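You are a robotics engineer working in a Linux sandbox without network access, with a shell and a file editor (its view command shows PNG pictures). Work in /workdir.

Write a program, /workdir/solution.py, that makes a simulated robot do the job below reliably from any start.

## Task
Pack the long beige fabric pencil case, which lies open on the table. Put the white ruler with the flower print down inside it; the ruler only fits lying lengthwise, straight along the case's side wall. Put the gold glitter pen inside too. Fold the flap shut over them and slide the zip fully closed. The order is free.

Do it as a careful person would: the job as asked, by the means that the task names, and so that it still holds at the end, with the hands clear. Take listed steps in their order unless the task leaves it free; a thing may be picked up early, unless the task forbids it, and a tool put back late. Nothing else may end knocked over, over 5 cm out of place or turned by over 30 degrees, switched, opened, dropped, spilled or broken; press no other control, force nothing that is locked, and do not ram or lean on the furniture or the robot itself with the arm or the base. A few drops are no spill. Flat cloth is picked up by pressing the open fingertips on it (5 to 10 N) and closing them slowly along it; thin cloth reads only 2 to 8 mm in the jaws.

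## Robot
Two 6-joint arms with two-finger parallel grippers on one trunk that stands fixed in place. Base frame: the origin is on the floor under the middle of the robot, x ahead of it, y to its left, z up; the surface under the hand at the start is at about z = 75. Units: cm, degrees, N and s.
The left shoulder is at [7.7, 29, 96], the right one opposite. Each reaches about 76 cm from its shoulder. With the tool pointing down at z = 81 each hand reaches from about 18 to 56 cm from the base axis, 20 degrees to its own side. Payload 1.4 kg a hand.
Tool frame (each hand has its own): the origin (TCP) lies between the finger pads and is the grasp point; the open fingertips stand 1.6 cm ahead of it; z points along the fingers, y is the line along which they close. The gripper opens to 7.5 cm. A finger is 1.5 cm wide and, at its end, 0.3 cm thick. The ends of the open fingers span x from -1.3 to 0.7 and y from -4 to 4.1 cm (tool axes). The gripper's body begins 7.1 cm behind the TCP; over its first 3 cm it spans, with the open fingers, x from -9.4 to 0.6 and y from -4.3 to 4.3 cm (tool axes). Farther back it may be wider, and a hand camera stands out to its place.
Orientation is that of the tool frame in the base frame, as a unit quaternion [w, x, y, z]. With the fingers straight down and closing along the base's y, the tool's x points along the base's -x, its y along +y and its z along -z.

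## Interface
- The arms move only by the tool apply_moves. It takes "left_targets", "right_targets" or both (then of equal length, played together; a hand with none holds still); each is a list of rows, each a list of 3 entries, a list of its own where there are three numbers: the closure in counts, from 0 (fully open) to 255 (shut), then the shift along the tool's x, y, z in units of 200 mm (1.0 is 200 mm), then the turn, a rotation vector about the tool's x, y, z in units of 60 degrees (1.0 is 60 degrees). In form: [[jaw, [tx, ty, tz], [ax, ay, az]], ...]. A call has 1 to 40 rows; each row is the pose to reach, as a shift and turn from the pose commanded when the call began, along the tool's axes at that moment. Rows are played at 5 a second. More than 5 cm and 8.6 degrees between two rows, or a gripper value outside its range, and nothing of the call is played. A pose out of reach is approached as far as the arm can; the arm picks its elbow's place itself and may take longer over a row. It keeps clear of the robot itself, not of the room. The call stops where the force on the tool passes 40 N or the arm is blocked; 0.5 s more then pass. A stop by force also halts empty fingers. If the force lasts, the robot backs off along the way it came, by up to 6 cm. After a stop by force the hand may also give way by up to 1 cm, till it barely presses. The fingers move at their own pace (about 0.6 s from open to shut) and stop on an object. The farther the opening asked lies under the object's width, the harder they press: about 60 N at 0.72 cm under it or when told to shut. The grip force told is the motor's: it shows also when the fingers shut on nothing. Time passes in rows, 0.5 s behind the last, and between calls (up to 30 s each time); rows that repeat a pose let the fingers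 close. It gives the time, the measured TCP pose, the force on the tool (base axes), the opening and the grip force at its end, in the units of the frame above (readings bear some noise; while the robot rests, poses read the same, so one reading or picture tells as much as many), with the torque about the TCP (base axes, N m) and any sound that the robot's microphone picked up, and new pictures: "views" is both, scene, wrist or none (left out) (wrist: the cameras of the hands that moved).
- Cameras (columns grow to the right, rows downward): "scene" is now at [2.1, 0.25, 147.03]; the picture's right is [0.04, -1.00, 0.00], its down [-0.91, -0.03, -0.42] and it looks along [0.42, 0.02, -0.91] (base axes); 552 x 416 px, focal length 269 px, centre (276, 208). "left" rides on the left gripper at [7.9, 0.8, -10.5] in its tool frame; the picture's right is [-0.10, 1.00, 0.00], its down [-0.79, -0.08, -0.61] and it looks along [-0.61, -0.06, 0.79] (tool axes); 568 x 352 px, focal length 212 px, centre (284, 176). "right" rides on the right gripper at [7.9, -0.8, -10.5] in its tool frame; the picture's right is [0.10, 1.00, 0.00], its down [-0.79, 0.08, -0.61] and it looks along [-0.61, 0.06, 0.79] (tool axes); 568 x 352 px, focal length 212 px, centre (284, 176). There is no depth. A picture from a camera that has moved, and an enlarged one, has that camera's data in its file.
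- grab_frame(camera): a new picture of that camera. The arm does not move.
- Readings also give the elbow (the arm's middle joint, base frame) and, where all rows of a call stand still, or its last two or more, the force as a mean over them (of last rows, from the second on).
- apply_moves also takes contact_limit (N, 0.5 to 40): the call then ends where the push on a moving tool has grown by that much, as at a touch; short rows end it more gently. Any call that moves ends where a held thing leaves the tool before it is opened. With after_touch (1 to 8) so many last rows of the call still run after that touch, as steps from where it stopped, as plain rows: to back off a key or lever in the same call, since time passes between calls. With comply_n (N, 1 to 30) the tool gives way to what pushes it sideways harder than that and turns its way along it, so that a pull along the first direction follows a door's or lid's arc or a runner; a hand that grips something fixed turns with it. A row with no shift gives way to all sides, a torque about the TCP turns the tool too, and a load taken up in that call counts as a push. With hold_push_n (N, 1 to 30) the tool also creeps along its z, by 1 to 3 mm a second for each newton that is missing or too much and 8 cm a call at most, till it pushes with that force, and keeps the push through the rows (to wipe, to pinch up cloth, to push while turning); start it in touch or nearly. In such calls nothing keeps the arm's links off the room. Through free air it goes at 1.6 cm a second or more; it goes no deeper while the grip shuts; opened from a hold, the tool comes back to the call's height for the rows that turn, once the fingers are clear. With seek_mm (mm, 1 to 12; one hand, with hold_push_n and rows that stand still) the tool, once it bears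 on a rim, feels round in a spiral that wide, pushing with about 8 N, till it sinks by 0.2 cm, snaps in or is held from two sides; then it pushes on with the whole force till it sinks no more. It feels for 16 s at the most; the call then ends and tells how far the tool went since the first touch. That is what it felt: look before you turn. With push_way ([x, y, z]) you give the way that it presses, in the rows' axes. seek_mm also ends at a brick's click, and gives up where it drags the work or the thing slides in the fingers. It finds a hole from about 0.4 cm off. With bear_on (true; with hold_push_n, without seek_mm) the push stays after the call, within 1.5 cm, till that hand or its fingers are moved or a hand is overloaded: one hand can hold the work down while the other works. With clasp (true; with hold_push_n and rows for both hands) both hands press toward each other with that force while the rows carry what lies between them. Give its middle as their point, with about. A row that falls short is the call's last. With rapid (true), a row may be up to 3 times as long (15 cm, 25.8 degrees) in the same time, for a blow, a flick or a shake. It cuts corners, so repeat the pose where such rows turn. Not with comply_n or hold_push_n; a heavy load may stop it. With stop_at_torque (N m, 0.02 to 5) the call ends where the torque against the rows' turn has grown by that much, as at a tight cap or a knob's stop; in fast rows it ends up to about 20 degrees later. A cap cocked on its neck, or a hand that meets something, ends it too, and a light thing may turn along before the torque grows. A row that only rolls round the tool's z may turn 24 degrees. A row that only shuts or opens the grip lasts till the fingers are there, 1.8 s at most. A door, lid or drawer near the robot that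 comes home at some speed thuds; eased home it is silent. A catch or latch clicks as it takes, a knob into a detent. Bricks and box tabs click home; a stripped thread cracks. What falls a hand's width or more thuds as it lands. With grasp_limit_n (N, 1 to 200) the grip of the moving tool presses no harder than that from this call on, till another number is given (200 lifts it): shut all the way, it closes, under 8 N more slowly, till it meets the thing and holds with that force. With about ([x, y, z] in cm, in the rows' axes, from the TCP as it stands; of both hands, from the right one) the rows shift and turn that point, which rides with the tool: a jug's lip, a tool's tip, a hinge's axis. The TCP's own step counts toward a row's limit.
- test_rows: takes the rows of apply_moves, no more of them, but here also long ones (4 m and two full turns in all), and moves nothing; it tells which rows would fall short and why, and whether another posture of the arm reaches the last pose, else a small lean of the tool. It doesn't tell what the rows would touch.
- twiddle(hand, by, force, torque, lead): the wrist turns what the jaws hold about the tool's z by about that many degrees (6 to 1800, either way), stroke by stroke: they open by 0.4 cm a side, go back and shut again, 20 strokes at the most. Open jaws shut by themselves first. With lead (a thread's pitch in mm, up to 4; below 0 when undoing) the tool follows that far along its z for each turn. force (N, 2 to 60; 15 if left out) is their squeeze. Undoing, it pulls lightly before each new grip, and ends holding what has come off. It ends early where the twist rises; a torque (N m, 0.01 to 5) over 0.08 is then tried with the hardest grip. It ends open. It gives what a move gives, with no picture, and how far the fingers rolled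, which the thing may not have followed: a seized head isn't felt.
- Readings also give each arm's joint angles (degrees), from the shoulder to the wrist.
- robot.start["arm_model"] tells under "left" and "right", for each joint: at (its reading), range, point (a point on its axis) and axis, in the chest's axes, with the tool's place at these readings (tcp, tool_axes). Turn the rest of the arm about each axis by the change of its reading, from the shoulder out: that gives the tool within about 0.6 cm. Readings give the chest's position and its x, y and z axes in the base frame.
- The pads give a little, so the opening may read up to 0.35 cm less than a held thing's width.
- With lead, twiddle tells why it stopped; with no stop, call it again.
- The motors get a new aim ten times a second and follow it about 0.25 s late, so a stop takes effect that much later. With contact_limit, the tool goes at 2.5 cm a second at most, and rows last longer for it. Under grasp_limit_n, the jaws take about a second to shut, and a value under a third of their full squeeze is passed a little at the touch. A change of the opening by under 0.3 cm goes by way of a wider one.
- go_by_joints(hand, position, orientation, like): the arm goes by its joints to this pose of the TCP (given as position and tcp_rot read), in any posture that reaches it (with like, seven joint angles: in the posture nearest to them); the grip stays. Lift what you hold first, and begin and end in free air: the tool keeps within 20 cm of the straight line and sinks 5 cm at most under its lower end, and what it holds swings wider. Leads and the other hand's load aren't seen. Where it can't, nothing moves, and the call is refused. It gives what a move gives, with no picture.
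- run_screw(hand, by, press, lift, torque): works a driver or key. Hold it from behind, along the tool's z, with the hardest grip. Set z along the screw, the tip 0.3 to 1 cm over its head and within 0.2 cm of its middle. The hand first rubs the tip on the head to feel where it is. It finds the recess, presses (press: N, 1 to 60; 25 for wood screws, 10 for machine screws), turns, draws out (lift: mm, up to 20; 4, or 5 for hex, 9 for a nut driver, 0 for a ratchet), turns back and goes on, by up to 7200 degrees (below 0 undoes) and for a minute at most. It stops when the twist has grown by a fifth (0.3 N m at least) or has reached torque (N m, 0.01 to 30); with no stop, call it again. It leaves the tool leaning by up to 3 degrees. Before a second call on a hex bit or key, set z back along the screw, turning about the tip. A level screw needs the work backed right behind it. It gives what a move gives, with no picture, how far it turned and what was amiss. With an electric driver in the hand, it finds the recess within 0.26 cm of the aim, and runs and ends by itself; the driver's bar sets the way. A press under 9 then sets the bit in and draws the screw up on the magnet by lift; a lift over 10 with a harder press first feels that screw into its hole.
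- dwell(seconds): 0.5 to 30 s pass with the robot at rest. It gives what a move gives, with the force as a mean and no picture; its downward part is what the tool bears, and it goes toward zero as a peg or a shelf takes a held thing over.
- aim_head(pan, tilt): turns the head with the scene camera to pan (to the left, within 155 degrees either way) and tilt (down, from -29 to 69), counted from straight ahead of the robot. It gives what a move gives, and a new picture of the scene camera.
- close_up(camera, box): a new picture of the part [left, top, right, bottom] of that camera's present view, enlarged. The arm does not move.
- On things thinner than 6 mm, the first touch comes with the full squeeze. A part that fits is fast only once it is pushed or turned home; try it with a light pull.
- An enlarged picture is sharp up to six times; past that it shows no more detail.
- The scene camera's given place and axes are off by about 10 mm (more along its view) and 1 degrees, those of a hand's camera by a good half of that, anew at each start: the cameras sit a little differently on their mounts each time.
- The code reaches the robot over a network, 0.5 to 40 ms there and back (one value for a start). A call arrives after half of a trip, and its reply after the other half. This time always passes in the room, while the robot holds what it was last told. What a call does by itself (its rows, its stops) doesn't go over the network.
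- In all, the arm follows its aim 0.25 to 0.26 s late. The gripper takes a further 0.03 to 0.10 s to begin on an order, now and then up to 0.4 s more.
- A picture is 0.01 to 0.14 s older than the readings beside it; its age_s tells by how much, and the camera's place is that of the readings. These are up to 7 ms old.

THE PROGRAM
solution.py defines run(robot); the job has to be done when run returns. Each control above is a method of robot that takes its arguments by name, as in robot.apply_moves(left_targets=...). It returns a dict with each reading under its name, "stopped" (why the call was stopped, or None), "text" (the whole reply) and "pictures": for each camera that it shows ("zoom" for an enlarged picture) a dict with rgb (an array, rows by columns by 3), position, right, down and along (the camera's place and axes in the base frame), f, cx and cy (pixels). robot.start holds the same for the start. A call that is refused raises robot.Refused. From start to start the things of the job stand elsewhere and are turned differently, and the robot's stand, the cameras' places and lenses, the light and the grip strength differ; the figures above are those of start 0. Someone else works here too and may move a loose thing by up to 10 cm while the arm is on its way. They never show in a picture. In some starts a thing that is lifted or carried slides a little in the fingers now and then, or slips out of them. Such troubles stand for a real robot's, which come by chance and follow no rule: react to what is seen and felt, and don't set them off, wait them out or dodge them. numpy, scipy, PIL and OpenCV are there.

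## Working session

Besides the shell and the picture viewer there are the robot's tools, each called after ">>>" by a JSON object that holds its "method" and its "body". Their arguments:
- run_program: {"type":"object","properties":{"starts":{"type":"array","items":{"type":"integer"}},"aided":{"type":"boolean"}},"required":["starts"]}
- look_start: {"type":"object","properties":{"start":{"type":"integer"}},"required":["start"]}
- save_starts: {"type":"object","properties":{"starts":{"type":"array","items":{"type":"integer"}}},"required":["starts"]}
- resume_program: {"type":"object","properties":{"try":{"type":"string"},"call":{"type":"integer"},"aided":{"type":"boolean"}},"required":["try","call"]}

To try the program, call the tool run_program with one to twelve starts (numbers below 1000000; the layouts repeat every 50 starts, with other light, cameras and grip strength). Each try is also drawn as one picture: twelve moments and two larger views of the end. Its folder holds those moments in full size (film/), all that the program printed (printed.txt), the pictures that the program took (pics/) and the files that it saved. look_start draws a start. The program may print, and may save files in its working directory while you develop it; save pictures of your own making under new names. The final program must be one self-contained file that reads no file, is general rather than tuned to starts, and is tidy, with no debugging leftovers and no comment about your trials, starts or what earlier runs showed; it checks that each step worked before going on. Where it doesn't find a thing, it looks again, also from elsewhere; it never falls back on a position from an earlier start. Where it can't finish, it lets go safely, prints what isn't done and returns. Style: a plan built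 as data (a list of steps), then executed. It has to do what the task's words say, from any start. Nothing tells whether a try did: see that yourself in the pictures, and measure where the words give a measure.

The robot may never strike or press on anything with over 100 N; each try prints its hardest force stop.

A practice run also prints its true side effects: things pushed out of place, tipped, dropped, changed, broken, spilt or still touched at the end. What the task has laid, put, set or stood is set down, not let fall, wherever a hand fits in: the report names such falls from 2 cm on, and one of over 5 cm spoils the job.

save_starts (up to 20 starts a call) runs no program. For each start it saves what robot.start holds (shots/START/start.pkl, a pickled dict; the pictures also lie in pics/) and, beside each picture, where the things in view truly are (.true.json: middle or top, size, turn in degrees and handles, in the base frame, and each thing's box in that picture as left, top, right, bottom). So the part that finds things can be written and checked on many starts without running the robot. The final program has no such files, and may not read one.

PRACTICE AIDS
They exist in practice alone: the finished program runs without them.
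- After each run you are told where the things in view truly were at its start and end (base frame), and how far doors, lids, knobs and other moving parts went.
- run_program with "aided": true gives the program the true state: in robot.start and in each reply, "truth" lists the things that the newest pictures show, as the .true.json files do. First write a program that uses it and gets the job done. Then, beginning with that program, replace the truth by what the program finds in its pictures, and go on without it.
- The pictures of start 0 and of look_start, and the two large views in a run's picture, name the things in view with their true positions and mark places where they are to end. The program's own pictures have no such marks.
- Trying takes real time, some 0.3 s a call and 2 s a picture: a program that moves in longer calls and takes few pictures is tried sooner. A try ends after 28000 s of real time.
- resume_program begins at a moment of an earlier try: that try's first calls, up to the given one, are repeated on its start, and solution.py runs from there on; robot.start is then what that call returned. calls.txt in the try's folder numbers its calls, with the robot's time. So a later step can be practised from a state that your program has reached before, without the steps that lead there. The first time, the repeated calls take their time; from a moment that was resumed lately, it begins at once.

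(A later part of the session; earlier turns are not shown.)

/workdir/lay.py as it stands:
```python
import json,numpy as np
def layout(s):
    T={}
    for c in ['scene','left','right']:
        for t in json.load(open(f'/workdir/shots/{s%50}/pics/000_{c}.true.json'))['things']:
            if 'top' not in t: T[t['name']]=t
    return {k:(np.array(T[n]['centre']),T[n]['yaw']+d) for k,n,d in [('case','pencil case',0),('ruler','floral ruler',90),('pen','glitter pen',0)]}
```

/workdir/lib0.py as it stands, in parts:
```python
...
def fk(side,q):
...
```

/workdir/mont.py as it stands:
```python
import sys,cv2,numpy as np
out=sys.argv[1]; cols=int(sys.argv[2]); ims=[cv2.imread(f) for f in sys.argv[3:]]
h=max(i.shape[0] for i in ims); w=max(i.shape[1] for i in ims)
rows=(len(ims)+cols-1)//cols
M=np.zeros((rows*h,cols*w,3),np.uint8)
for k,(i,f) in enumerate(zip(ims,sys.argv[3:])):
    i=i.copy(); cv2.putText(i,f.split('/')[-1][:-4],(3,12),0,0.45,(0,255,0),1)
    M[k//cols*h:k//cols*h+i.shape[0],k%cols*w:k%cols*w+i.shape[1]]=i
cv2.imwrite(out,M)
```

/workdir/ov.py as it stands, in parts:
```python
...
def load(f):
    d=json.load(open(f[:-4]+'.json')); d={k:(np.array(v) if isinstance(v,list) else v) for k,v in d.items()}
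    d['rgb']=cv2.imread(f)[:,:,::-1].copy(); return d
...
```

```bash
mkdir -p /workdir/src; cd /workdir; cat > src/a_base.py <<'E'
import itertools

import cv2
import numpy as np
from scipy.spatial.transform import Rotation

DESK = 75.0
TIP = 1.6


def shift(x=0.0, y=0.0, z=0.0):
    pose = np.eye(4)
    pose[:3, 3] = x, y, z
    return pose


def turn(x=0.0, y=0.0, z=0.0):
    """The pose turned by this rotation vector, in degrees."""
    pose = np.eye(4)
    pose[:3, :3] = cv2.Rodrigues(np.radians([float(x), float(y), float(z)]))[0]
    return pose


def frame(position, axes):
    pose = shift(*position)
    pose[:3, :3] = axes
    return pose


def carry(pose, points):
    return np.asarray(points, float) @ pose[:3, :3].T + pose[:3, 3]


def rotation_vector(pose):
    return Rotation.from_matrix(pose[:3, :3]).as_rotvec(degrees=True)


inv = np.linalg.inv
norm = np.linalg.norm


def apart(a, b):
    """Distance and angle between two poses."""
    return norm(a[:3, 3] - b[:3, 3]), norm(rotation_vector(inv(a) @ b))


SIDES = {'left': 1, 'right': -1}
UPPER_ARM, FOREARM, ELBOW_BEND, WRIST_LINK = 26.4, 25.22, 13.76, 7.4
WRIST = np.array([-4.4, 0.0, -16.63])
UP = np.array([0.0, 0.0, 1.0])


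def arm_root(side):
    return np.array([6.0, 30.0 * SIDES[side], 96.0])


def solve(side, pose):
    """Joint angles (heading, shoulder, elbow, pitch, yaw, roll) and the room left to their limits."""
    wrist = carry(pose, WRIST) - arm_root(side)
    heading = np.arctan2(wrist[1], wrist[0])
    out = np.array([np.cos(heading), np.sin(heading), 0.0])
    x, y, z = pose[:3, :3].T
    yaw = np.arcsin(np.clip(z[1] * out[0] - z[0] * out[1], -1, 1))
    slope = np.arctan2(z @ out, z[2]) % (2 * np.pi)
    far, high = wrist @ out - 2 - WRIST_LINK * np.sin(slope), wrist[2] - WRIST_LINK * np.cos(slope)
    span = np.hypot(far, high)
    bend = np.arccos(np.clip((span ** 2 - UPPER_ARM ** 2 - FOREARM ** 2) / (2 * UPPER_ARM * FOREARM), -1, 1))
    shoulder = np.arctan2(far, high) - np.arctan2(FOREARM * np.sin(bend), UPPER_ARM + FOREARM * np.cos(bend))
    elbow = bend + np.radians(ELBOW_BEND)
    across = out * np.cos(slope) - UP * np.sin(slope)
    q = np.degrees([heading, shoulder, elbow, slope - shoulder - elbow, yaw, np.arctan2(y @ across, x @ across)])
    return q, min(5 * (UPPER_ARM + FOREARM - span), 165 - q[2], 88 - abs(q[3]), 88 - abs(q[4]), 118 - abs(q[5]))


def place(side, q):
    """The tool's pose at these joint angles."""
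    heading, shoulder, elbow, pitch, yaw, roll = q
    pose = shift(*arm_root(side)) @ turn(z=heading) @ shift(x=2) @ turn(y=shoulder) @ shift(z=UPPER_ARM)
    pose = pose @ turn(y=elbow - ELBOW_BEND) @ shift(z=FOREARM) @ turn(y=pitch + ELBOW_BEND) @ shift(z=WRIST_LINK)
    return pose @ turn(x=-yaw) @ turn(z=-roll) @ shift(*-WRIST)


DOWN = turn(y=180)


class Arm:
    """One arm. Its poses are true ones: the readings plus the error that the hand's camera last showed."""

    PLAY = np.array([0.22, 0.56, 0.40, 0.22, 0.27, 0.26])

    def __init__(self, robot, side):
        self.robot, self.side = robot, side
        self.reply = robot.start
        self.offset, self.lean = np.zeros(3), np.eye(3)
        self.jaw = 0
        self.forget_command()

    def forget_command(self):
        self.command = self.read
        self.goal = self.pose
        self.slack, self.drift = np.zeros(6), np.zeros(6)

    @property
    def read(self):
        w, x, y, z = self.reply[self.side + '_tcp_rot']
        return frame(self.reply[self.side + '_position'], Rotation.from_quat([x, y, z, w]).as_matrix())

    @property
    def pose(self):
        read = self.read
        return frame(read[:3, 3] + self.offset, self.lean @ read[:3, :3])

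    @property
    def gap(self):
        return self.reply[self.side + '_finger_gap']

    def joints(self, pose):
        return solve(self.side, frame(pose[:3, 3] - self.offset, self.lean.T @ pose[:3, :3]))[0]

    def send(self, commands, **options):
        """Plays the commanded poses as rows. False where the robot cut the call short."""
        for first in range(0, len(commands), 40):
            part = commands[first:first + 40]
            steps = [inv(self.command) @ pose for pose in part]
            rows = [[self.jaw, (step[:3, 3] / 20).tolist(), (rotation_vector(step) / 60).tolist()] for step in steps]
            self.reply = self.robot.apply_moves(**{self.side + '_targets': rows}, **options)
            self.command = part[-1]
            if self.reply['stopped'] or 'out of reach' in self.reply['text']:
                self.forget_command()
                return False
        return True

    def follow(self, path, free=True, **options):
        """Follows the poses, leading each joint by its friction. In free air it learns what lag is left."""
        start = q = solve(self.side, self.read)[0]
        commands, last = [], self.command
        for pose in path:
            before, q = q, self.joints(pose)
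            if free or commands or norm(q - before) > 0:
                self.slack = np.clip(self.slack + np.sign(q - before) * np.maximum(abs(q - before) - 0.06, 0) / 0.08, -1, 1)
            command = place(self.side, q + self.PLAY * self.slack + self.drift)
            commands += between(last, command, 4.8, 8.4)
            last = command
        self.goal = path[-1]
        if not self.send(commands, **options):
            return False
        if free:
            now = solve(self.side, self.read)[0]
            self.drift += np.where(abs(self.slack) > 0.9, 0.6, 0.3) * (q - now)
        return True

    def line(self, pose, step=2.0, **options):
        return self.follow(between(self.goal, pose, step, 2.5 * step), **options)

    def settle(self, pose, within=0.12, step=2.0):
        """Goes straight to the pose and corrects until the fingertips are there."""
        done = self.line(pose, step)
        for _ in range(3):
            miss, twist = apart(self.pose @ shift(z=TIP), pose @ shift(z=TIP))
            if not done or (miss < within and twist < 0.5):
                break
            done = self.follow([pose])
        return done

    def travel(self, pose):
        """A long move: the TCP goes straight while the joints turn evenly."""
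        here, q0, q1 = self.pose, solve(self.side, self.pose)[0], solve(self.side, pose)[0]
        count = int(max(apart(here, pose)[0] / 3.5, abs(q1 - q0).max() / 6)) + 1
        path = [frame(here[:3, 3] + t * (pose[:3, 3] - here[:3, 3]), place(self.side, q0 + t * (q1 - q0))[:3, :3])
                for t in np.linspace(0, 1, count + 1)[1:-1]]
        return self.follow(path + [pose])

    def grip(self, gap, force=None, rows=3):
        """Sets the jaws to this opening; a force limits how hard they then press."""
        self.jaw = int(round(255 * (1 - gap / 7.5)))
        self.send([self.command] * rows, **({'grasp_limit_n': force} if force else {}))
        return self.gap


def between(a, b, step, angle):
    """Evenly spaced poses from a (left out) to b."""
    distance, twist = apart(a, b)
    count = int(max(distance / step, twist / angle)) + 1
    vector = rotation_vector(inv(a) @ b)
    return [frame(a[:3, 3] + t * (b[:3, 3] - a[:3, 3]), (a @ turn(*(t * vector)))[:3, :3])
            for t in np.arange(1, count + 1) / count]
E
python - <<'E'
import sys; sys.path.insert(0,'src')
from a_base import *
import lib0
q=np.array([20,30,90,40,15,-60.])
for s in SIDES:
    T=place(s,q); p,R=lib0.fk(s,q); print(abs(T-frame(p,R)).max(), solve(s,T))
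for p in ([22,48,95],[18,52,97],[26,44,97]):
    print(solve('left',shift(*p)@turn(z=45)@DOWN))
E
cat > ex8.py <<'E'
import pickle
from a_base import *
def things(robot):
    T={}
    for c in ('scene','left','right'):
        for t in robot.grab_frame(camera=c)['truth'] if c=='scene' else []:
            if 'top' not in t: T[t['name']]=t
    return T
def best(side,cands):
    return max(cands,key=lambda c:min(min(solve(side,T)[1] for T in c[1]),25)-c[0])[1]
def run(robot):
    A={s:Arm(robot,s) for s in SIDES}; data=[]
    park=lambda s:A[s].travel(shift(20,50*SIDES[s],96)@turn(z=45*SIDES[s])@DOWN)
    for s in SIDES: park(s)
    r=robot.aim_head(pan=0,tilt=62); pic=r['pictures']['scene']
    T={t['name']:t for t in r['truth'] if 'top' not in t}
    data.append(('scene',None,pic,r['truth']))
    cam=frame(pic['position'],np.array([pic['right'],pic['down'],pic['along']]).T)
    for y0 in (20,-20):
        P=carry(inv(cam),[[x,y0+y,75] for x in(18,66) for y in(-26,26)]); u=P[:,:2]/P[:,2:]*pic['f']+[pic['cx'],pic['cy']]
        z=robot.close_up(camera='scene',box=[int(v) for v in(*u.min(0),*u.max(0))]); data.append(('tile',None,z['pictures']['zoom'],None))
    O={k:shift(*T[n]['centre'][:2],75)@turn(z=T[n]['yaw']+d) for k,n,d in[('case','pencil case',0),('ruler','floral ruler',90),('pen','glitter pen',0)] if n in T}
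    def shot(s,tag,G,gap):
        a=A[s]
        if solve(s,G)[1]<4: print('skip',tag); return
        a.jaw=int(255*(1-gap/7.5)); ok=a.travel(G); e1=apart(a.pose,G); ok=ok and a.settle(G); e2=apart(a.pose,G)
        r=robot.grab_frame(camera=s); data.append((tag,s,r['pictures'][s],r['truth'],a.read,a.gap))
        print(tag,s[0],ok,np.round([*e1,*e2],2),round(solve(s,G)[1]),end='; ')
    H=lambda x,y,z,flip=0,pitch=0,roll=0: shift(x,y,z)@turn(x=-roll)@turn(z=flip)@turn(y=-pitch)@DOWN@shift(z=-TIP)
    for s,k in(('left','ruler'),('right','pen')):
        if k not in O: continue
        c=best(s,[(p/2,[O[k]@H(0,0,h,f,p)@shift(x=dx) for h,dx in((10,3),(4,1))]) for f in(0,180) for p in(0,10,20)])
        shot(s,k+'_far',c[0],7.5); shot(s,k+'_near',c[1],5); A[s].line(c[0])
        c=best(s,[(abs(p-15)/2+abs(r)/3,[O['case']@H(0,-1,h,f,p,r)@shift(x=dx,y=dy) for h,dx,dy in((12,4,0),(12,4,6),(8,3,0))]) for f in(0,180) for p in(0,15,30) for r in(-20,-12,0,10)])
        shot(s,'case_open',c[0],7.5); shot(s,'case_side',c[1],0); shot(s,'case_near',c[2],0); A[s].line(c[0])
        rng=np.random.default_rng(0); n=0
        for i in range(200):
            G=shift(*O['case'][:3,3])@shift(z=4)@turn(*rng.uniform(-45,45,2))@turn(z=rng.uniform(0,360))@DOWN@shift(x=5,z=-13)
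            if solve(s,G)[1]>10 and G[2,3]>87 and carry(G,[9,0,-10])[2]>88 and n<3: shot(s,'case_any',G,7.5); n+=1
        park(s)
    pickle.dump(data,open('data.pkl','wb'))
    robot.aim_head(pan=150,tilt=-20)
E
(cat src/a_base.py; grep -v '^from a_base' ex8.py) > solution.py
```

```text
1.4210854715202004e-14 (array([ 20.,  30.,  90.,  40.,  15., -60.]), np.float64(47.99999999999993))
1.4210854715202004e-14 (array([ 20.,  30.,  90.,  40.,  15., -60.]), np.float64(47.99999999999993))
(array([ 4.78465945e+01,  3.20806054e+00,  1.08136177e+02,  6.86557629e+01,
       -3.48463886e-16, -2.84659449e+00]), np.float64(19.34423708271764))
(array([ 5.89616308e+01,  4.60639563e+00,  1.02073559e+02,  7.33200458e+01,
       -1.69293593e-15, -1.39616308e+01]), np.float64(14.679954167390548))
(array([3.65157439e+01, 3.41168615e+00, 1.03355818e+02, 7.32324955e+01,
       1.03522874e-15, 8.48425615e+00]), np.float64(14.767504544117017))
```

>>> {"method": "run_program", "body": {"starts": [53,70], "aided": true}}

```text
start 53: the program crashed; ended at 19 s after 18 calls; force stops 0; side effects: none; picture: runs/016_start53/film.png
truly, at the start (base frame, cm): floral ruler middle [43.5, 9.4, 75.1], turned -100.0 degrees; pencil case top [55.0, -5.0, 75.3], turned -90.0 degrees; glitter pen middle [47.1, -6.2, 75.6], turned 67.0 degrees; pencil case flap middle [51.8, -5.0, 78.9], turned to 110.0 degrees (shut 0.0, open 110.0); key ring middle [54.6, -16.1, 76.9], turned to -0.2 degrees (shut -5.0, open 110.0); pencil case middle [55.0, -5.0, 77.0], turned -90.0 degrees; rubber stamp middle [65.0, 39.0, 78.9], turned -90.0 degrees; stapler arm middle [65.5, 53.8, 79.1], turned to -0.0 degrees (shut 0.0, open 9.0); stapler middle [65.5, 54.0, 76.6], turned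 -84.0 degrees; zebra bookmark middle [68.3, -22.2, 76.5], turned -90.0 degrees
truly, at the end (base frame, cm): floral ruler middle [43.5, 9.4, 75.1], turned -100.0 degrees; pencil case top [55.0, -5.0, 75.3], turned -90.0 degrees; glitter pen middle [47.1, -6.2, 75.6], turned 67.0 degrees; pencil case flap middle [51.8, -5.0, 78.9], turned to 110.0 degrees (shut 0.0, open 110.0); pencil case zip middle [55.1, 2.6, 79.5], slid to 16.0 (shut 0.0, open 16.0); pencil case middle [55.0, -5.0, 77.0], turned -90.0 degrees; pen button middle [44.2, -13.0, 75.5], slid to -0.0 (shut 0.0, open 0.4); key ring middle [54.6, -16.1, 76.9], turned to -0.2 degrees (shut -5.0, open 110.0); tape dispenser middle [76.0, 6.5, 78.6], turned -4.0 degrees; rubber stamp middle [65.0, 39.0, 78.9], turned -90.0 degrees; bird bookmark middle [70.2, -16.6, 76.5], turned -90.0 degrees; letter scale tare button middle [72.9, 37.5, 76.9], slid to -0.0 (shut 0.0, open 0.2); ink pad middle [85.0, 16.6, 75.8], turned -90.0 degrees; zebra bookmark middle [68.3, -22.2, 76.5], turned -90.0 degrees
truly, parts that move: pencil case flap turns from 0 (shut) to 110 (open) degrees: 110 at the start, 110 to 110 on the way, 110 at the end; key ring turns from -5 (shut) to 110 (open) degrees: -0.2 at the start, -0.2 to -0.2 on the way, -0.2 at the end; stapler arm turns from 0 (shut) to 9 (open) degrees: -0 at the start, -0 to -0 on the way, -0 at the end; pencil case zip slides from 0 (shut) to 160 (open) mm: 160 at the start, 160 to 160 on the way, 160 at the end; pen button slides from 0 (shut) to 4 (open) mm: -0 at the start, -0 to -0 on the way, -0 at the end; letter scale tare button slides from 0 (shut) to 2 (open) mm: -0 at the start, -0 to -0 on the way, -0 at the end
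ruler_far l True [0.26 0.48 0.16 0.37] 24; ruler_near l True [0.04 0.26 0.19 0.26] 31; Traceback (most recent call last):
  File "<frozen runpy>", line 203, in _run_module_as_main
  File "<frozen runpy>", line 88, in _run_code
  File "solution.py", line 219, in run
    c=best(s,[(abs(p-15)/2+abs(r)/3,[O['case']@H(0,-1,h,f,p,r)@shift(x=dx,y=dy) for h,dx,dy in((12,4,0),(12,4,6),(8,3,0))]) for f in(0,180) for p in(0,15,30) for r in(-20,-12,0,10)])
                                     ~^^^^^^^^
KeyError: 'case'

start 70: the program crashed; ended at 15 s after 13 calls; force stops 0; side effects: none; picture: runs/016_start70/film.png
truly, at the start (base frame, cm): floral ruler middle [48.3, 28.2, 75.1], turned 105.0 degrees; pencil case top [47.6, 15.6, 75.3], turned 125.0 degrees; glitter pen middle [42.3, -17.8, 75.6], turned -12.0 degrees; pencil case flap middle [50.2, 17.4, 78.9], turned to 110.0 degrees (shut 0.0, open 110.0); key ring middle [41.5, 24.8, 76.9], turned to -0.2 degrees (shut -5.0, open 110.0); pencil case middle [47.6, 15.6, 77.0], turned 125.0 degrees; zebra bookmark middle [63.3, -12.2, 76.5], turned -90.0 degrees; rubber stamp middle [60.0, 49.0, 78.9], turned -90.0 degrees; bird bookmark middle [65.2, -6.6, 76.5], turned -90.0 degrees
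truly, at the end (base frame, cm): floral ruler middle [48.3, 28.2, 75.1], turned 105.0 degrees; pencil case top [47.6, 15.6, 75.3], turned 125.0 degrees; glitter pen middle [42.3, -17.8, 75.6], turned -12.0 degrees; pencil case flap middle [50.2, 17.4, 78.9], turned to 110.0 degrees (shut 0.0, open 110.0); pencil case zip middle [51.9, 9.4, 79.5], slid to 16.0 (shut 0.0, open 16.0); key ring middle [41.5, 24.8, 76.9], turned to -0.2 degrees (shut -5.0, open 110.0); pencil case middle [47.6, 15.6, 77.0], turned 125.0 degrees; rubber stamp middle [60.0, 49.0, 78.9], turned -90.0 degrees; tape dispenser middle [71.0, 16.5, 78.6], turned -4.0 degrees; ink pad middle [80.0, 26.6, 75.8], turned -90.0 degrees; ink pad middle [80.0, 38.2, 75.8], turned -90.0 degrees; stapler middle [60.5, 64.0, 76.6], turned -84.0 degrees; stapler arm middle [60.5, 63.8, 79.1], turned to -0.0 degrees (shut 0.0, open 9.0); bird bookmark middle [65.2, -6.6, 76.5], turned -90.0 degrees; letter scale middle [76.5, 53.0, 75.9], turned -90.0 degrees; pen button middle [35.1, -16.2, 75.5], slid to -0.0 (shut 0.0, open 0.4)
truly, parts that move: pencil case flap turns from 0 (shut) to 110 (open) degrees: 110 at the start, 110 to 110 on the way, 110 at the end; key ring turns from -5 (shut) to 110 (open) degrees: -0.2 at the start, -0.2 to -0.2 on the way, -0.2 at the end; pencil case zip slides from 0 (shut) to 160 (open) mm: 160 at the start, 160 to 160 on the way, 160 at the end; pen button slides from 0 (shut) to 4 (open) mm: -0 at the start, -0 to -0 on the way, -0 at the end; stapler arm turns from 0 (shut) to 9 (open) degrees: -0 at the start, -0 to -0 on the way, -0 at the end
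ruler_far l True [0.24 0.54 0.06 0.26] 24; ruler_near l True [0.17 0.06 0.09 0.48] 32; Traceback (most recent call last):
  File "<frozen runpy>", line 203, in _run_module_as_main
  File "<frozen runpy>", line 88, in _run_code
  File "solution.py", line 219, in run
    c=best(s,[(abs(p-15)/2+abs(r)/3,[O['case']@H(0,-1,h,f,p,r)@shift(x=dx,y=dy) for h,dx,dy in((12,4,0),(12,4,6),(8,3,0))]) for f in(0,180) for p in(0,15,30) for r in(-20,-12,0,10)])
                                     ~^^^^^^^^
KeyError: 'case'
```

```bash
cd /workdir; ls runs/016_start53/pics; python mont.py m.png 3 runs/016_start53/pics/00[3-5]*.png runs/016_start70/pics/00[3-5]*.png; python -c "
import json,glob
for f in glob.glob('runs/016_start53/pics/*true*')[:5]: print(f,[t['name'] for t in json.load(open(f))['things']])"
```

```text
000_left.json
000_left.png
000_right.json
000_right.png
000_scene.json
000_scene.png
004_scene.json
004_scene.png
005_zoom.json
005_zoom.png
006_zoom.json
006_zoom.png
013_left.json
013_left.png
019_left.json
019_left.png
```

View /workdir/m.png

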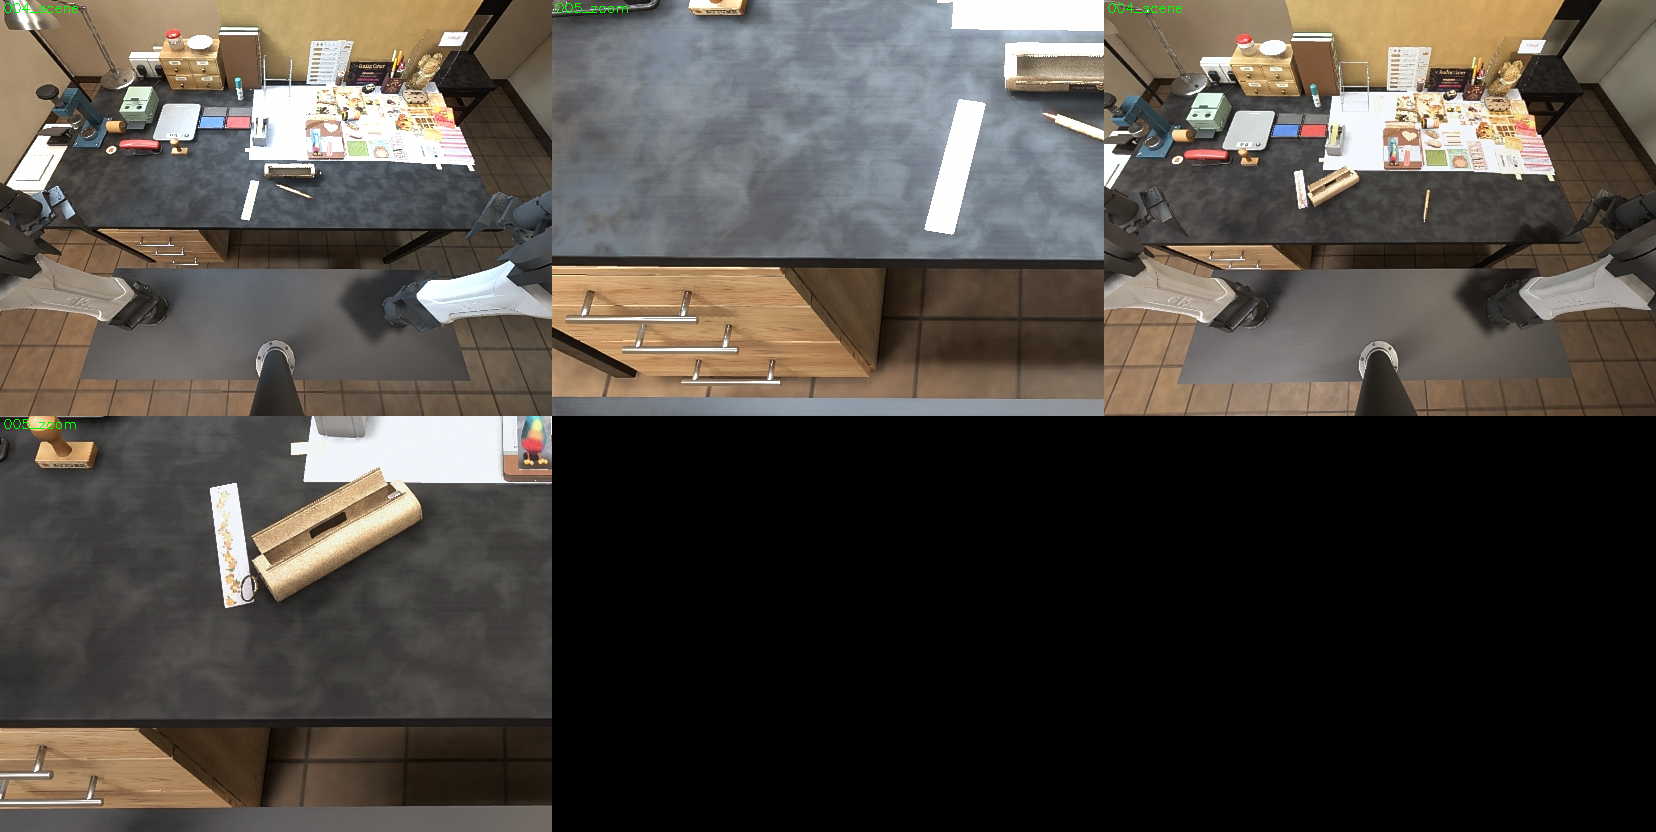

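```bash
cd /workdir; python - <<'E'
from lay import *
import json
L=[[[*map(float,layout(s)[k][0][:2]),float(layout(s)[k][1])] for k in('ruler','case','pen')] for s in range(50)]
open('laytab.py','w').write('LAY='+json.dumps(L)+'\n')
s=open('ex8.py').read()
s=s.replace("""    O={k:shift(*T[n]['centre'][:2],75)@turn(z=T[n]['yaw']+d) for k,n,d in[('case','pencil case',0),('ruler','floral ruler',90),('pen','glitter pen',0)] if n in T}
""","""    row=min(LAY,key=lambda l:norm(np.array(l[0][:2])-T['floral ruler']['centre'][:2])+abs(l[0][2]-90-T['floral ruler']['yaw'])/10)
    O={k:shift(x,y,75)@turn(z=a) for k,(x,y,a) in zip(('ruler','case','pen'),row)}
""").replace("print(tag,s[0],ok,np.round([*e1,*e2],2),round(solve(s,G)[1]),end='; ')","errs.append([*e1,*e2]); ok or print('short',tag,s)").replace("data=[]","data=[]; errs=[]").replace("    pickle.dump","    print(np.mean(errs,0).round(2),np.max(errs,0).round(2))\n    pickle.dump")
open('ex8.py','w').write(s)
E
(cat src/a_base.py laytab.py; grep -v '^from a_base' ex8.py) > solution.py
```

```text
(no output)
```

>>> {"method": "run_program", "body": {"starts": [53,70,80,55,61,67,86,94], "aided": true}}

```text
start 53: the program ran to its end; ended at 82 s after 75 calls; force stops 0; side effects: none; picture: runs/017_start53/film.png
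truly, at the start (base frame, cm): floral ruler middle [43.5, 9.4, 75.1], turned -100.0 degrees; pencil case top [55.0, -5.0, 75.3], turned -90.0 degrees; glitter pen middle [47.1, -6.2, 75.6], turned 67.0 degrees; pencil case flap middle [51.8, -5.0, 78.9], turned to 110.0 degrees (shut 0.0, open 110.0); key ring middle [54.6, -16.1, 76.9], turned to -0.2 degrees (shut -5.0, open 110.0); pencil case middle [55.0, -5.0, 77.0], turned -90.0 degrees; rubber stamp middle [65.0, 39.0, 78.9], turned -90.0 degrees; stapler arm middle [65.5, 53.8, 79.1], turned to -0.0 degrees (shut 0.0, open 9.0); stapler middle [65.5, 54.0, 76.6], turned -84.0 degrees; zebra bookmark middle [68.3, -22.2, 76.5], turned -90.0 degrees
truly, at the end (base frame, cm): floral ruler middle [43.5, 9.4, 75.1], turned -100.0 degrees; pencil case top [55.0, -5.0, 75.3], turned -90.0 degrees; glitter pen middle [47.1, -6.2, 75.6], turned 67.0 degrees; pencil case flap middle [51.8, -5.0, 78.9], turned to 110.0 degrees (shut 0.0, open 110.0); pencil case zip middle [55.1, 2.6, 79.5], slid to 16.0 (shut 0.0, open 16.0)
truly, parts that move: pencil case flap turns from 0 (shut) to 110 (open) degrees: 110 at the start, 110 to 110 on the way, 110 at the end; key ring turns from -5 (shut) to 110 (open) degrees: -0.2 at the start, -0.2 to -0.2 on the way, -0.2 at the end; stapler arm turns from 0 (shut) to 9 (open) degrees: -0 at the start, -0 to -0 on the way, -0 at the end; pencil case zip slides from 0 (shut) to 160 (open) mm: 160 at the start, 160 to 160 on the way, 160 at the end; pen button slides from 0 (shut) to 4 (open) mm: -0 at the start, -0 to -0 on the way, -0 at the end; letter scale tare button slides from 0 (shut) to 2 (open) mm: -0 at the start, -0 to -0 on the way, -0 at the end
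skip case_side
[0.26 0.39 0.09 0.21] [0.52 0.69 0.17 0.36]

start 70: the program ran to its end; ended at 81 s after 57 calls; force stops 0; side effects: none; picture: runs/017_start70/film.png
truly, at the start (base frame, cm): floral ruler middle [48.3, 28.2, 75.1], turned 105.0 degrees; pencil case top [47.6, 15.6, 75.3], turned 125.0 degrees; glitter pen middle [42.3, -17.8, 75.6], turned -12.0 degrees; pencil case flap middle [50.2, 17.4, 78.9], turned to 110.0 degrees (shut 0.0, open 110.0); key ring middle [41.5, 24.8, 76.9], turned to -0.2 degrees (shut -5.0, open 110.0); pencil case middle [47.6, 15.6, 77.0], turned 125.0 degrees; zebra bookmark middle [63.3, -12.2, 76.5], turned -90.0 degrees; rubber stamp middle [60.0, 49.0, 78.9], turned -90.0 degrees; bird bookmark middle [65.2, -6.6, 76.5], turned -90.0 degrees
truly, at the end (base frame, cm): floral ruler middle [48.3, 28.2, 75.1], turned 105.0 degrees; pencil case top [47.6, 15.6, 75.3], turned 125.0 degrees; glitter pen middle [42.3, -17.8, 75.6], turned -12.0 degrees; pencil case flap middle [50.2, 17.4, 78.9], turned to 110.0 degrees (shut 0.0, open 110.0); pencil case zip middle [51.9, 9.4, 79.5], slid to 16.0 (shut 0.0, open 16.0); key ring middle [41.5, 24.8, 76.9], turned to -0.2 degrees (shut -5.0, open 110.0); pen button middle [35.1, -16.2, 75.5], slid to -0.0 (shut 0.0, open 0.4); rubber stamp middle [60.0, 49.0, 78.9], turned -90.0 degrees
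truly, parts that move: pencil case flap turns from 0 (shut) to 110 (open) degrees: 110 at the start, 110 to 110 on the way, 110 at the end; key ring turns from -5 (shut) to 110 (open) degrees: -0.2 at the start, -0.2 to -0.2 on the way, -0.2 at the end; pencil case zip slides from 0 (shut) to 160 (open) mm: 160 at the start, 160 to 160 on the way, 160 at the end; pen button slides from 0 (shut) to 4 (open) mm: -0 at the start, -0 to -0 on the way, -0 at the end; stapler arm turns from 0 (shut) to 9 (open) degrees: -0 at the start, -0 to -0 on the way, -0 at the end
skip case_open
skip case_side
skip case_near
[0.21 0.4  0.08 0.28] [0.36 0.82 0.18 0.5 ]

start 80: the program ran to its end; ended at 98 s after 73 calls; force stops 0; side effects: none; picture: runs/017_start80/film.png
truly, at the start (base frame, cm): floral ruler middle [53.0, 30.7, 75.1], turned -9.0 degrees; pencil case top [54.4, 12.3, 75.3], turned -147.0 degrees; glitter pen middle [45.8, -6.6, 75.6], turned 118.0 degrees; pencil case flap middle [52.7, 15.0, 78.9], turned to 110.0 degrees (shut 0.0, open 110.0); key ring middle [44.9, 6.5, 76.9], turned to -0.2 degrees (shut -5.0, open 110.0); pencil case middle [54.4, 12.3, 77.0], turned -147.0 degrees
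truly, at the end (base frame, cm): floral ruler middle [53.0, 30.7, 75.1], turned -9.0 degrees; pencil case top [54.4, 12.3, 75.3], turned -147.0 degrees; glitter pen middle [43.4, -1.2, 75.6], turned 117.0 degrees; pencil case flap middle [52.7, 15.0, 78.9], turned to 110.0 degrees (shut 0.0, open 110.0); pencil case zip middle [60.8, 16.4, 79.5], slid to 16.0 (shut 0.0, open 16.0)
truly, parts that move: pencil case flap turns from 0 (shut) to 110 (open) degrees: 110 at the start, 110 to 110 on the way, 110 at the end; key ring turns from -5 (shut) to 110 (open) degrees: -0.2 at the start, -0.2 to -0.2 on the way, -0.2 at the end; pencil case zip slides from 0 (shut) to 160 (open) mm: 160 at the start, 160 to 160 on the way, 160 at the end; stapler arm turns from 0 (shut) to 9 (open) degrees: -0 at the start, -0 to -0 on the way, -0 at the end; top pedestal drawer slides from 0 (shut) to 455 (open) mm: 0 at the start, 0 to 0 on the way, 0 at the end; pen button slides from 0 (shut) to 4 (open) mm: -0 at the start, -0 to -0 on the way, -0 at the end; letter scale tare button slides from 0 (shut) to 2 (open) mm: -0 at the start, -0 to -0 on the way, -0 at the end
skip case_open
skip case_side
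skip case_near
[0.38 0.58 0.1  0.22] [0.9  0.92 0.19 0.43]

start 55: the program ran to its end; ended at 87 s after 76 calls; force stops 0; side effects: none; picture: runs/017_start55/film.png
truly, at the start (base frame, cm): floral ruler middle [32.7, 14.5, 75.1], turned 145.0 degrees; pencil case top [46.3, -1.4, 75.3], turned 157.0 degrees; glitter pen middle [31.0, -15.2, 75.6], turned 76.0 degrees; pencil case flap middle [47.5, 1.5, 78.9], turned to 110.0 degrees (shut 0.0, open 110.0); pen button middle [29.2, -22.3, 75.5], slid to -0.0 (shut 0.0, open 0.4); key ring middle [36.2, 3.2, 76.9], turned to -0.2 degrees (shut -5.0, open 110.0); pencil case middle [46.3, -1.4, 77.0], turned 157.0 degrees; zebra bookmark middle [63.3, -12.2, 76.5], turned -90.0 degrees; bird bookmark middle [65.2, -6.6, 76.5], turned -90.0 degrees; wrapped craft mat middle [63.1, -23.9, 75.1], turned -91.0 degrees; wrapped notebook middle [67.4, -10.1, 75.8], turned -90.0 degrees; bear sticky note pack middle [62.6, -33.0, 75.2], turned -90.0 degrees; pencil middle [69.2, -18.4, 75.4], turned -180.0 degrees
truly, at the end (base frame, cm): floral ruler middle [32.7, 14.5, 75.1], turned 145.0 degrees; pencil case top [46.3, -1.4, 75.3], turned 157.0 degrees; glitter pen middle [31.0, -15.2, 75.6], turned 76.0 degrees; pencil case flap middle [47.5, 1.5, 78.9], turned to 110.0 degrees (shut 0.0, open 110.0); pencil case zip middle [53.3, -4.4, 79.5], slid to 16.0 (shut 0.0, open 16.0); pen button middle [29.2, -22.3, 75.5], slid to -0.0 (shut 0.0, open 0.4); rubber stamp middle [60.0, 49.0, 78.9], turned -90.0 degrees
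truly, parts that move: pencil case flap turns from 0 (shut) to 110 (open) degrees: 110 at the start, 110 to 110 on the way, 110 at the end; pen button slides from 0 (shut) to 4 (open) mm: -0 at the start, -0 to -0 on the way, -0 at the end; key ring turns from -5 (shut) to 110 (open) degrees: -0.2 at the start, -0.2 to -0.2 on the way, -0.2 at the end; pencil case zip slides from 0 (shut) to 160 (open) mm: 160 at the start, 160 to 160 on the way, 160 at the end
[0.31 0.46 0.08 0.22] [0.69 0.85 0.24 0.44]

start 61: the program ran to its end; ended at 78 s after 80 calls; force stops 0; side effects: none; picture: runs/017_start61/film.png
truly, at the start (base frame, cm): floral ruler middle [46.4, 5.0, 75.1], turned -56.0 degrees; pencil case top [50.7, -12.4, 75.3], turned 174.0 degrees; glitter pen middle [39.3, -27.2, 75.6], turned -152.0 degrees; pencil case flap middle [51.0, -9.2, 78.9], turned to 110.0 degrees (shut 0.0, open 110.0); key ring middle [39.7, -10.9, 76.9], turned to -0.2 degrees (shut -5.0, open 110.0); pencil case middle [50.7, -12.4, 77.0], turned 174.0 degrees; rubber stamp middle [65.0, 39.0, 78.9], turned -90.0 degrees; zebra bookmark middle [68.3, -22.2, 76.5], turned -90.0 degrees; stapler arm middle [65.5, 53.8, 79.1], turned to -0.0 degrees (shut 0.0, open 9.0); bird bookmark middle [70.2, -16.6, 76.5], turned -90.0 degrees; wrapped craft mat middle [68.1, -33.9, 75.1], turned -91.0 degrees; stapler middle [65.5, 54.0, 76.6], turned -84.0 degrees; wrapped notebook middle [72.4, -20.1, 75.8], turned -90.0 degrees
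truly, at the end (base frame, cm): floral ruler middle [46.4, 5.0, 75.1], turned -56.0 degrees; pencil case top [50.7, -12.4, 75.3], turned 174.0 degrees; glitter pen middle [39.3, -27.2, 75.6], turned -152.0 degrees; pencil case flap middle [51.0, -9.2, 78.9], turned to 110.0 degrees (shut 0.0, open 110.0); pencil case zip middle [58.2, -13.3, 79.5], slid to 16.0 (shut 0.0, open 16.0); pen button middle [45.8, -23.7, 75.5], slid to -0.0 (shut 0.0, open 0.4)
truly, parts that move: pencil case flap turns from 0 (shut) to 110 (open) degrees: 110 at the start, 110 to 110 on the way, 110 at the end; key ring turns from -5 (shut) to 110 (open) degrees: -0.2 at the start, -0.2 to -0.2 on the way, -0.2 at the end; stapler arm turns from 0 (shut) to 9 (open) degrees: -0 at the start, -0 to -0 on the way, -0 at the end; pencil case zip slides from 0 (shut) to 160 (open) mm: 160 at the start, 160 to 160 on the way, 160 at the end; pen button slides from 0 (shut) to 4 (open) mm: -0 at the start, -0 to -0 on the way, -0 at the end
[0.23 0.41 0.1  0.3 ] [0.45 0.76 0.28 0.48]

start 67: the program ran to its end; ended at 81 s after 75 calls; force stops 0; side effects: none; picture: runs/017_start67/film.png
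truly, at the start (base frame, cm): floral ruler middle [32.8, 8.1, 75.1], turned 29.0 degrees; pencil case top [48.3, -9.2, 75.3], turned 109.0 degrees; glitter pen middle [40.6, -27.8, 75.6], turned 87.0 degrees; pencil case flap middle [51.3, -8.2, 78.9], turned to 110.0 degrees (shut 0.0, open 110.0); pencil case middle [48.3, -9.2, 77.0], turned 109.0 degrees; key ring middle [45.1, 1.4, 76.9], turned to -0.2 degrees (shut -5.0, open 110.0); rubber stamp middle [60.0, 44.0, 78.9], turned -90.0 degrees; wrapped craft mat middle [63.1, -28.9, 75.1], turned -91.0 degrees; zebra bookmark middle [63.3, -17.2, 76.5], turned -90.0 degrees; stapler arm middle [60.5, 58.8, 79.1], turned to -0.0 degrees (shut 0.0, open 9.0); bear sticky note pack middle [62.6, -38.0, 75.2], turned -90.0 degrees; stapler middle [60.5, 59.0, 76.6], turned -84.0 degrees; bird bookmark middle [65.2, -11.6, 76.5], turned -90.0 degrees; wrapped notebook middle [67.4, -15.1, 75.8], turned -90.0 degrees; letter scale tare button middle [67.9, 42.5, 76.9], slid to -0.0 (shut 0.0, open 0.2); pencil middle [69.2, -23.4, 75.4], turned -180.0 degrees
truly, at the end (base frame, cm): floral ruler middle [32.8, 8.1, 75.1], turned 29.0 degrees; pencil case top [48.3, -9.2, 75.3], turned 109.0 degrees; glitter pen middle [40.6, -27.8, 75.6], turned 87.0 degrees; pencil case flap middle [51.3, -8.2, 78.9], turned to 110.0 degrees (shut 0.0, open 110.0); pencil case zip middle [50.7, -16.4, 79.5], slid to 16.0 (shut 0.0, open 16.0); pen button middle [40.2, -35.2, 75.5], slid to -0.0 (shut 0.0, open 0.4)
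truly, parts that move: pencil case flap turns from 0 (shut) to 110 (open) degrees: 110 at the start, 110 to 110 on the way, 110 at the end; key ring turns from -5 (shut) to 110 (open) degrees: -0.2 at the start, -0.2 to -0.2 on the way, -0.2 at the end; stapler arm turns from 0 (shut) to 9 (open) degrees: -0 at the start, -0 to -0 on the way, -0 at the end; letter scale tare button slides from 0 (shut) to 2 (open) mm: -0 at the start, -0 to -0 on the way, -0 at the end; pencil case zip slides from 0 (shut) to 160 (open) mm: 160 at the start, 160 to 160 on the way, 160 at the end; pen button slides from 0 (shut) to 4 (open) mm: -0 at the start, -0 to -0 on the way, -0 at the end
[0.25 0.37 0.09 0.21] [0.57 0.82 0.17 0.35]

start 86: the program ran to its end; ended at 88 s after 77 calls; force stops 0; side effects: none; picture: runs/017_start86/film.png
truly, at the start (base frame, cm): floral ruler middle [41.9, 24.0, 75.1], turned -31.0 degrees; pencil case top [51.7, 3.9, 75.3], turned 177.0 degrees; glitter pen middle [44.9, -9.1, 75.6], turned 109.0 degrees; pencil case flap middle [51.9, 7.1, 78.9], turned to 110.0 degrees (shut 0.0, open 110.0); key ring middle [40.6, 4.9, 76.9], turned to -0.2 degrees (shut -5.0, open 110.0); pencil case middle [51.7, 3.9, 77.0], turned 177.0 degrees; bird bookmark middle [70.2, -11.6, 76.5], turned -90.0 degrees
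truly, at the end (base frame, cm): floral ruler middle [41.9, 24.0, 75.1], turned -31.0 degrees; pencil case top [51.7, 3.9, 75.3], turned 177.0 degrees; glitter pen middle [38.7, -6.8, 75.6], turned 108.0 degrees; pencil case flap middle [51.9, 7.1, 78.9], turned to 110.0 degrees (shut 0.0, open 110.0); pencil case zip middle [59.3, 3.4, 79.5], slid to 16.0 (shut 0.0, open 16.0)
truly, parts that move: pencil case flap turns from 0 (shut) to 110 (open) degrees: 110 at the start, 110 to 110 on the way, 110 at the end; key ring turns from -5 (shut) to 110 (open) degrees: -0.2 at the start, -0.2 to -0.2 on the way, -0.2 at the end; pencil case zip slides from 0 (shut) to 160 (open) mm: 160 at the start, 160 to 160 on the way, 160 at the end; pen button slides from 0 (shut) to 4 (open) mm: -0 at the start, -0 to -0 on the way, -0 at the end; stapler arm turns from 0 (shut) to 9 (open) degrees: -0 at the start, -0 to -0 on the way, -0 at the end; letter scale tare button slides from 0 (shut) to 2 (open) mm: -0 at the start, -0 to -0 on the way, -0 at the end
[0.29 0.47 0.08 0.22] [0.62 0.99 0.12 0.41]

start 94: the program ran to its end; ended at 84 s after 71 calls; force stops 0; side effects: none; picture: runs/017_start94/film.png
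truly, at the start (base frame, cm): floral ruler middle [32.6, 23.4, 75.1], turned 162.0 degrees; pencil case top [46.1, 8.4, 75.3], turned -139.0 degrees; glitter pen middle [44.7, -11.4, 75.6], turned -58.0 degrees; pencil case flap middle [44.0, 10.8, 78.9], turned to 110.0 degrees (shut 0.0, open 110.0); key ring middle [37.5, 1.4, 76.9], turned to -0.2 degrees (shut -5.0, open 110.0); pencil case middle [46.1, 8.4, 77.0], turned -139.0 degrees; rubber stamp middle [60.0, 44.0, 78.9], turned -90.0 degrees; tape dispenser middle [71.0, 11.5, 78.6], turned -4.0 degrees; zebra bookmark middle [63.3, -17.2, 76.5], turned -90.0 degrees; bird bookmark middle [65.2, -11.6, 76.5], turned -90.0 degrees
truly, at the end (base frame, cm): floral ruler middle [32.6, 23.4, 75.1], turned 162.0 degrees; pencil case top [46.1, 8.4, 75.3], turned -139.0 degrees; glitter pen middle [44.7, -11.4, 75.6], turned -58.0 degrees; pencil case flap middle [44.0, 10.8, 78.9], turned to 110.0 degrees (shut 0.0, open 110.0); pencil case zip middle [51.8, 13.3, 79.5], slid to 16.0 (shut 0.0, open 16.0); rubber stamp middle [60.0, 44.0, 78.9], turned -90.0 degrees; stapler arm middle [60.5, 58.8, 79.1], turned to -0.0 degrees (shut 0.0, open 9.0)
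truly, parts that move: pencil case flap turns from 0 (shut) to 110 (open) degrees: 110 at the start, 110 to 110 on the way, 110 at the end; key ring turns from -5 (shut) to 110 (open) degrees: -0.2 at the start, -0.2 to -0.2 on the way, -0.2 at the end; stapler arm turns from 0 (shut) to 9 (open) degrees: -0 at the start, -0 to -0 on the way, -0 at the end; pencil case zip slides from 0 (shut) to 160 (open) mm: 160 at the start, 160 to 160 on the way, 160 at the end; pen button slides from 0 (shut) to 4 (open) mm: -0 at the start, -0 to -0 on the way, -0 at the end; letter scale tare button slides from 0 (shut) to 2 (open) mm: -0 at the start, -0 to -0 on the way, -0 at the end
[0.19 0.33 0.09 0.27] [0.36 0.68 0.26 0.44]
```

```bash
cd /workdir; cat > dat.py <<'E'
import pickle,glob,sys,numpy as np,cv2
sys.path.insert(0,'/workdir/src')
def data(s): return pickle.load(open(sorted(glob.glob(f'/workdir/runs/0*_start{s}/data.pkl'))[-1],'rb'))
def sheet(ims,cols,out='/workdir/m.png',scale=1,names=None):
    ims=[cv2.resize(np.ascontiguousarray(i),None,fx=scale,fy=scale,interpolation=cv2.INTER_AREA) for i in ims]
    h=max(i.shape[0] for i in ims); w=max(i.shape[1] for i in ims); M=np.zeros(((len(ims)+cols-1)//cols*h,cols*w,3),np.uint8)
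    for k,i in enumerate(ims):
        if i.ndim==2: i=np.dstack([i]*3)
        i=i[:,:,::-1].copy()
        if names: cv2.putText(i,str(names[k]),(3,12),0,.42,(0,255,0),1)
        M[k//cols*h:k//cols*h+i.shape[0],k%cols*w:k%cols*w+i.shape[1]]=i
    cv2.imwrite(out,M)
E
python - <<'E'
from dat import *
ims=[];n=[]
for s in (53,55,67,94):
    for d in data(s):
        if (d[0] in('ruler_far','pen_far','pen_near') or (d[1]=='right' and d[0] in('case_open','case_near'))): ims.append(d[2]['rgb']); n.append(f'{s} {d[0]}')
sheet(ims,5,scale=.62,names=n)
E
```

```text
(no output)
```

View /workdir/m.png

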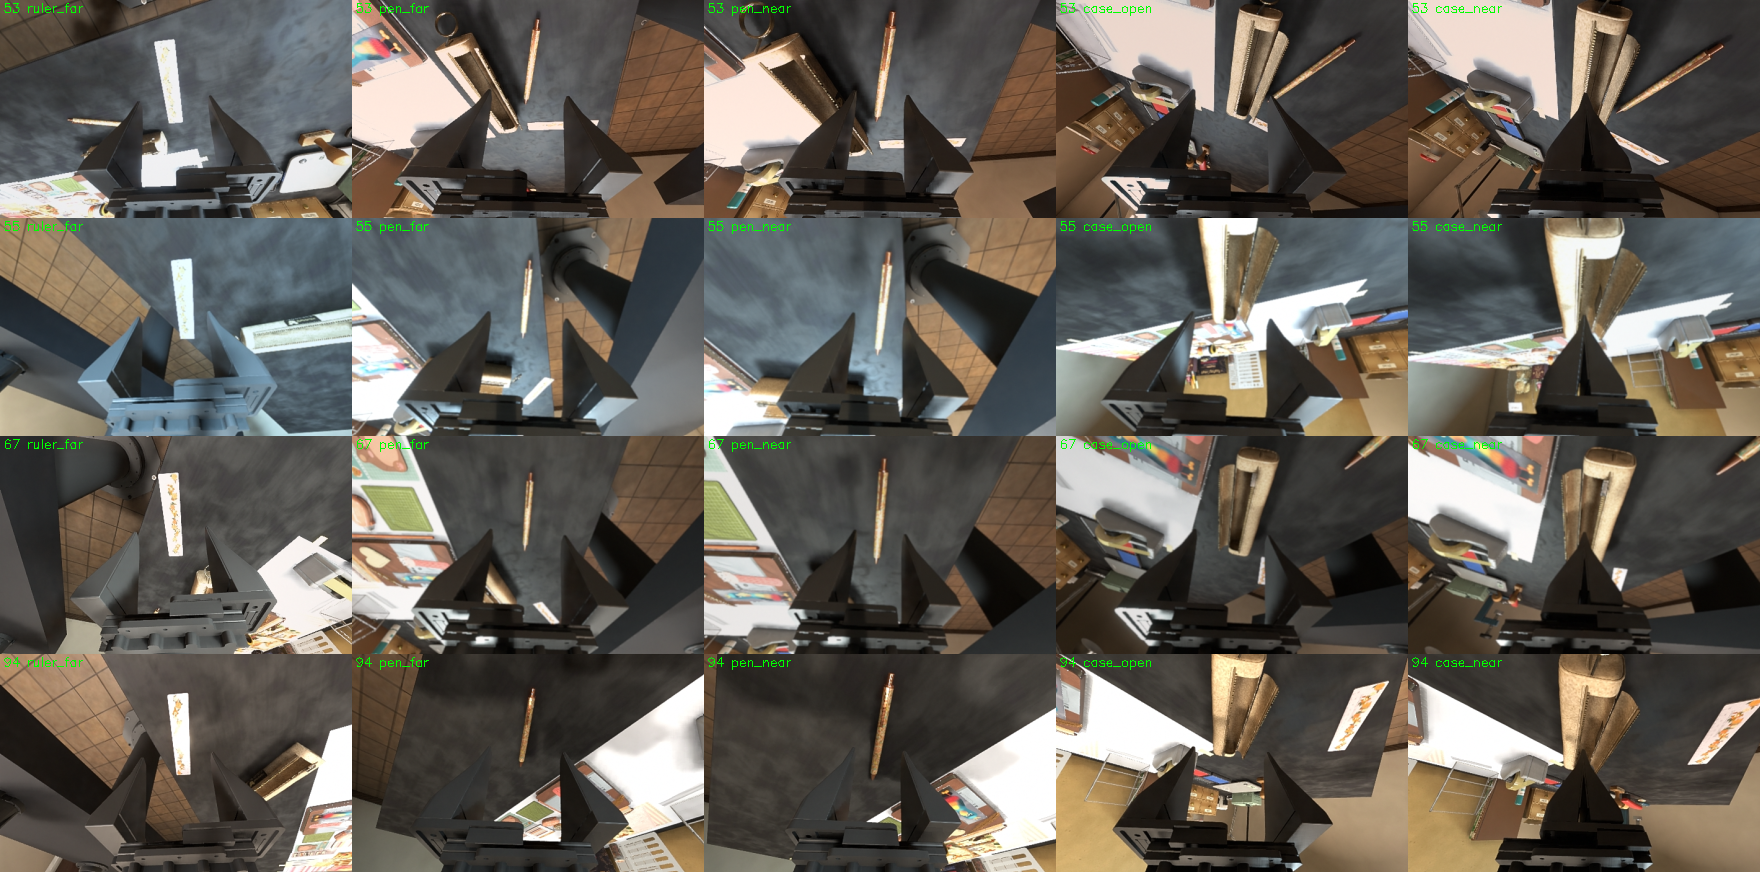

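```bash
cd /workdir; python - <<'E'
from dat import *
from a_base import *
ims=[];n=[]
for s,side in ((53,'right'),(94,'left')):
    D=[d for d in data(s) if d[1]==side and d[5]>7.4]
    G=[]
    for d in D:
        I=np.log(cv2.GaussianBlur(d[2]['rgb'].astype(np.float32),(0,0),.8)+15)
        g=np.sqrt((cv2.Sobel(I,-1,1,0)**2+cv2.Sobel(I,-1,0,1)**2).mean(2))/8
        G.append(g/(g+.03))
    m=np.mean(G,0)
    ims+=[cv2.resize(x[120:300,120:460],None,fx=2.5,fy=2.5,interpolation=cv2.INTER_CUBIC) for x in((255*(D[-1][2]['rgb']/255)**.6).astype(np.uint8),(m*280).clip(0,255).astype(np.uint8))]
    p=D[0][2]; print(len(D),np.round(inv(D[0][4])@frame(p['position'],np.array([p['right'],p['down'],p['along']]).T),3))
sheet(ims,2)
E
```

```text
5 [[ 9.7000e-02 -7.8500e-01 -6.1200e-01  7.9750e+00]
 [ 9.9500e-01  7.8000e-02  5.8000e-02 -7.0200e-01]
 [ 2.0000e-03 -6.1400e-01  7.8900e-01 -1.0464e+01]
 [ 0.0000e+00  0.0000e+00  0.0000e+00  1.0000e+00]]
5 [[-9.7000e-02 -7.8800e-01 -6.0800e-01  8.0340e+00]
 [ 9.9500e-01 -7.7000e-02 -5.9000e-02  7.2600e-01]
 [-1.0000e-03 -6.1100e-01  7.9200e-01 -1.0441e+01]
 [ 0.0000e+00  0.0000e+00  0.0000e+00  1.0000e+00]]
```

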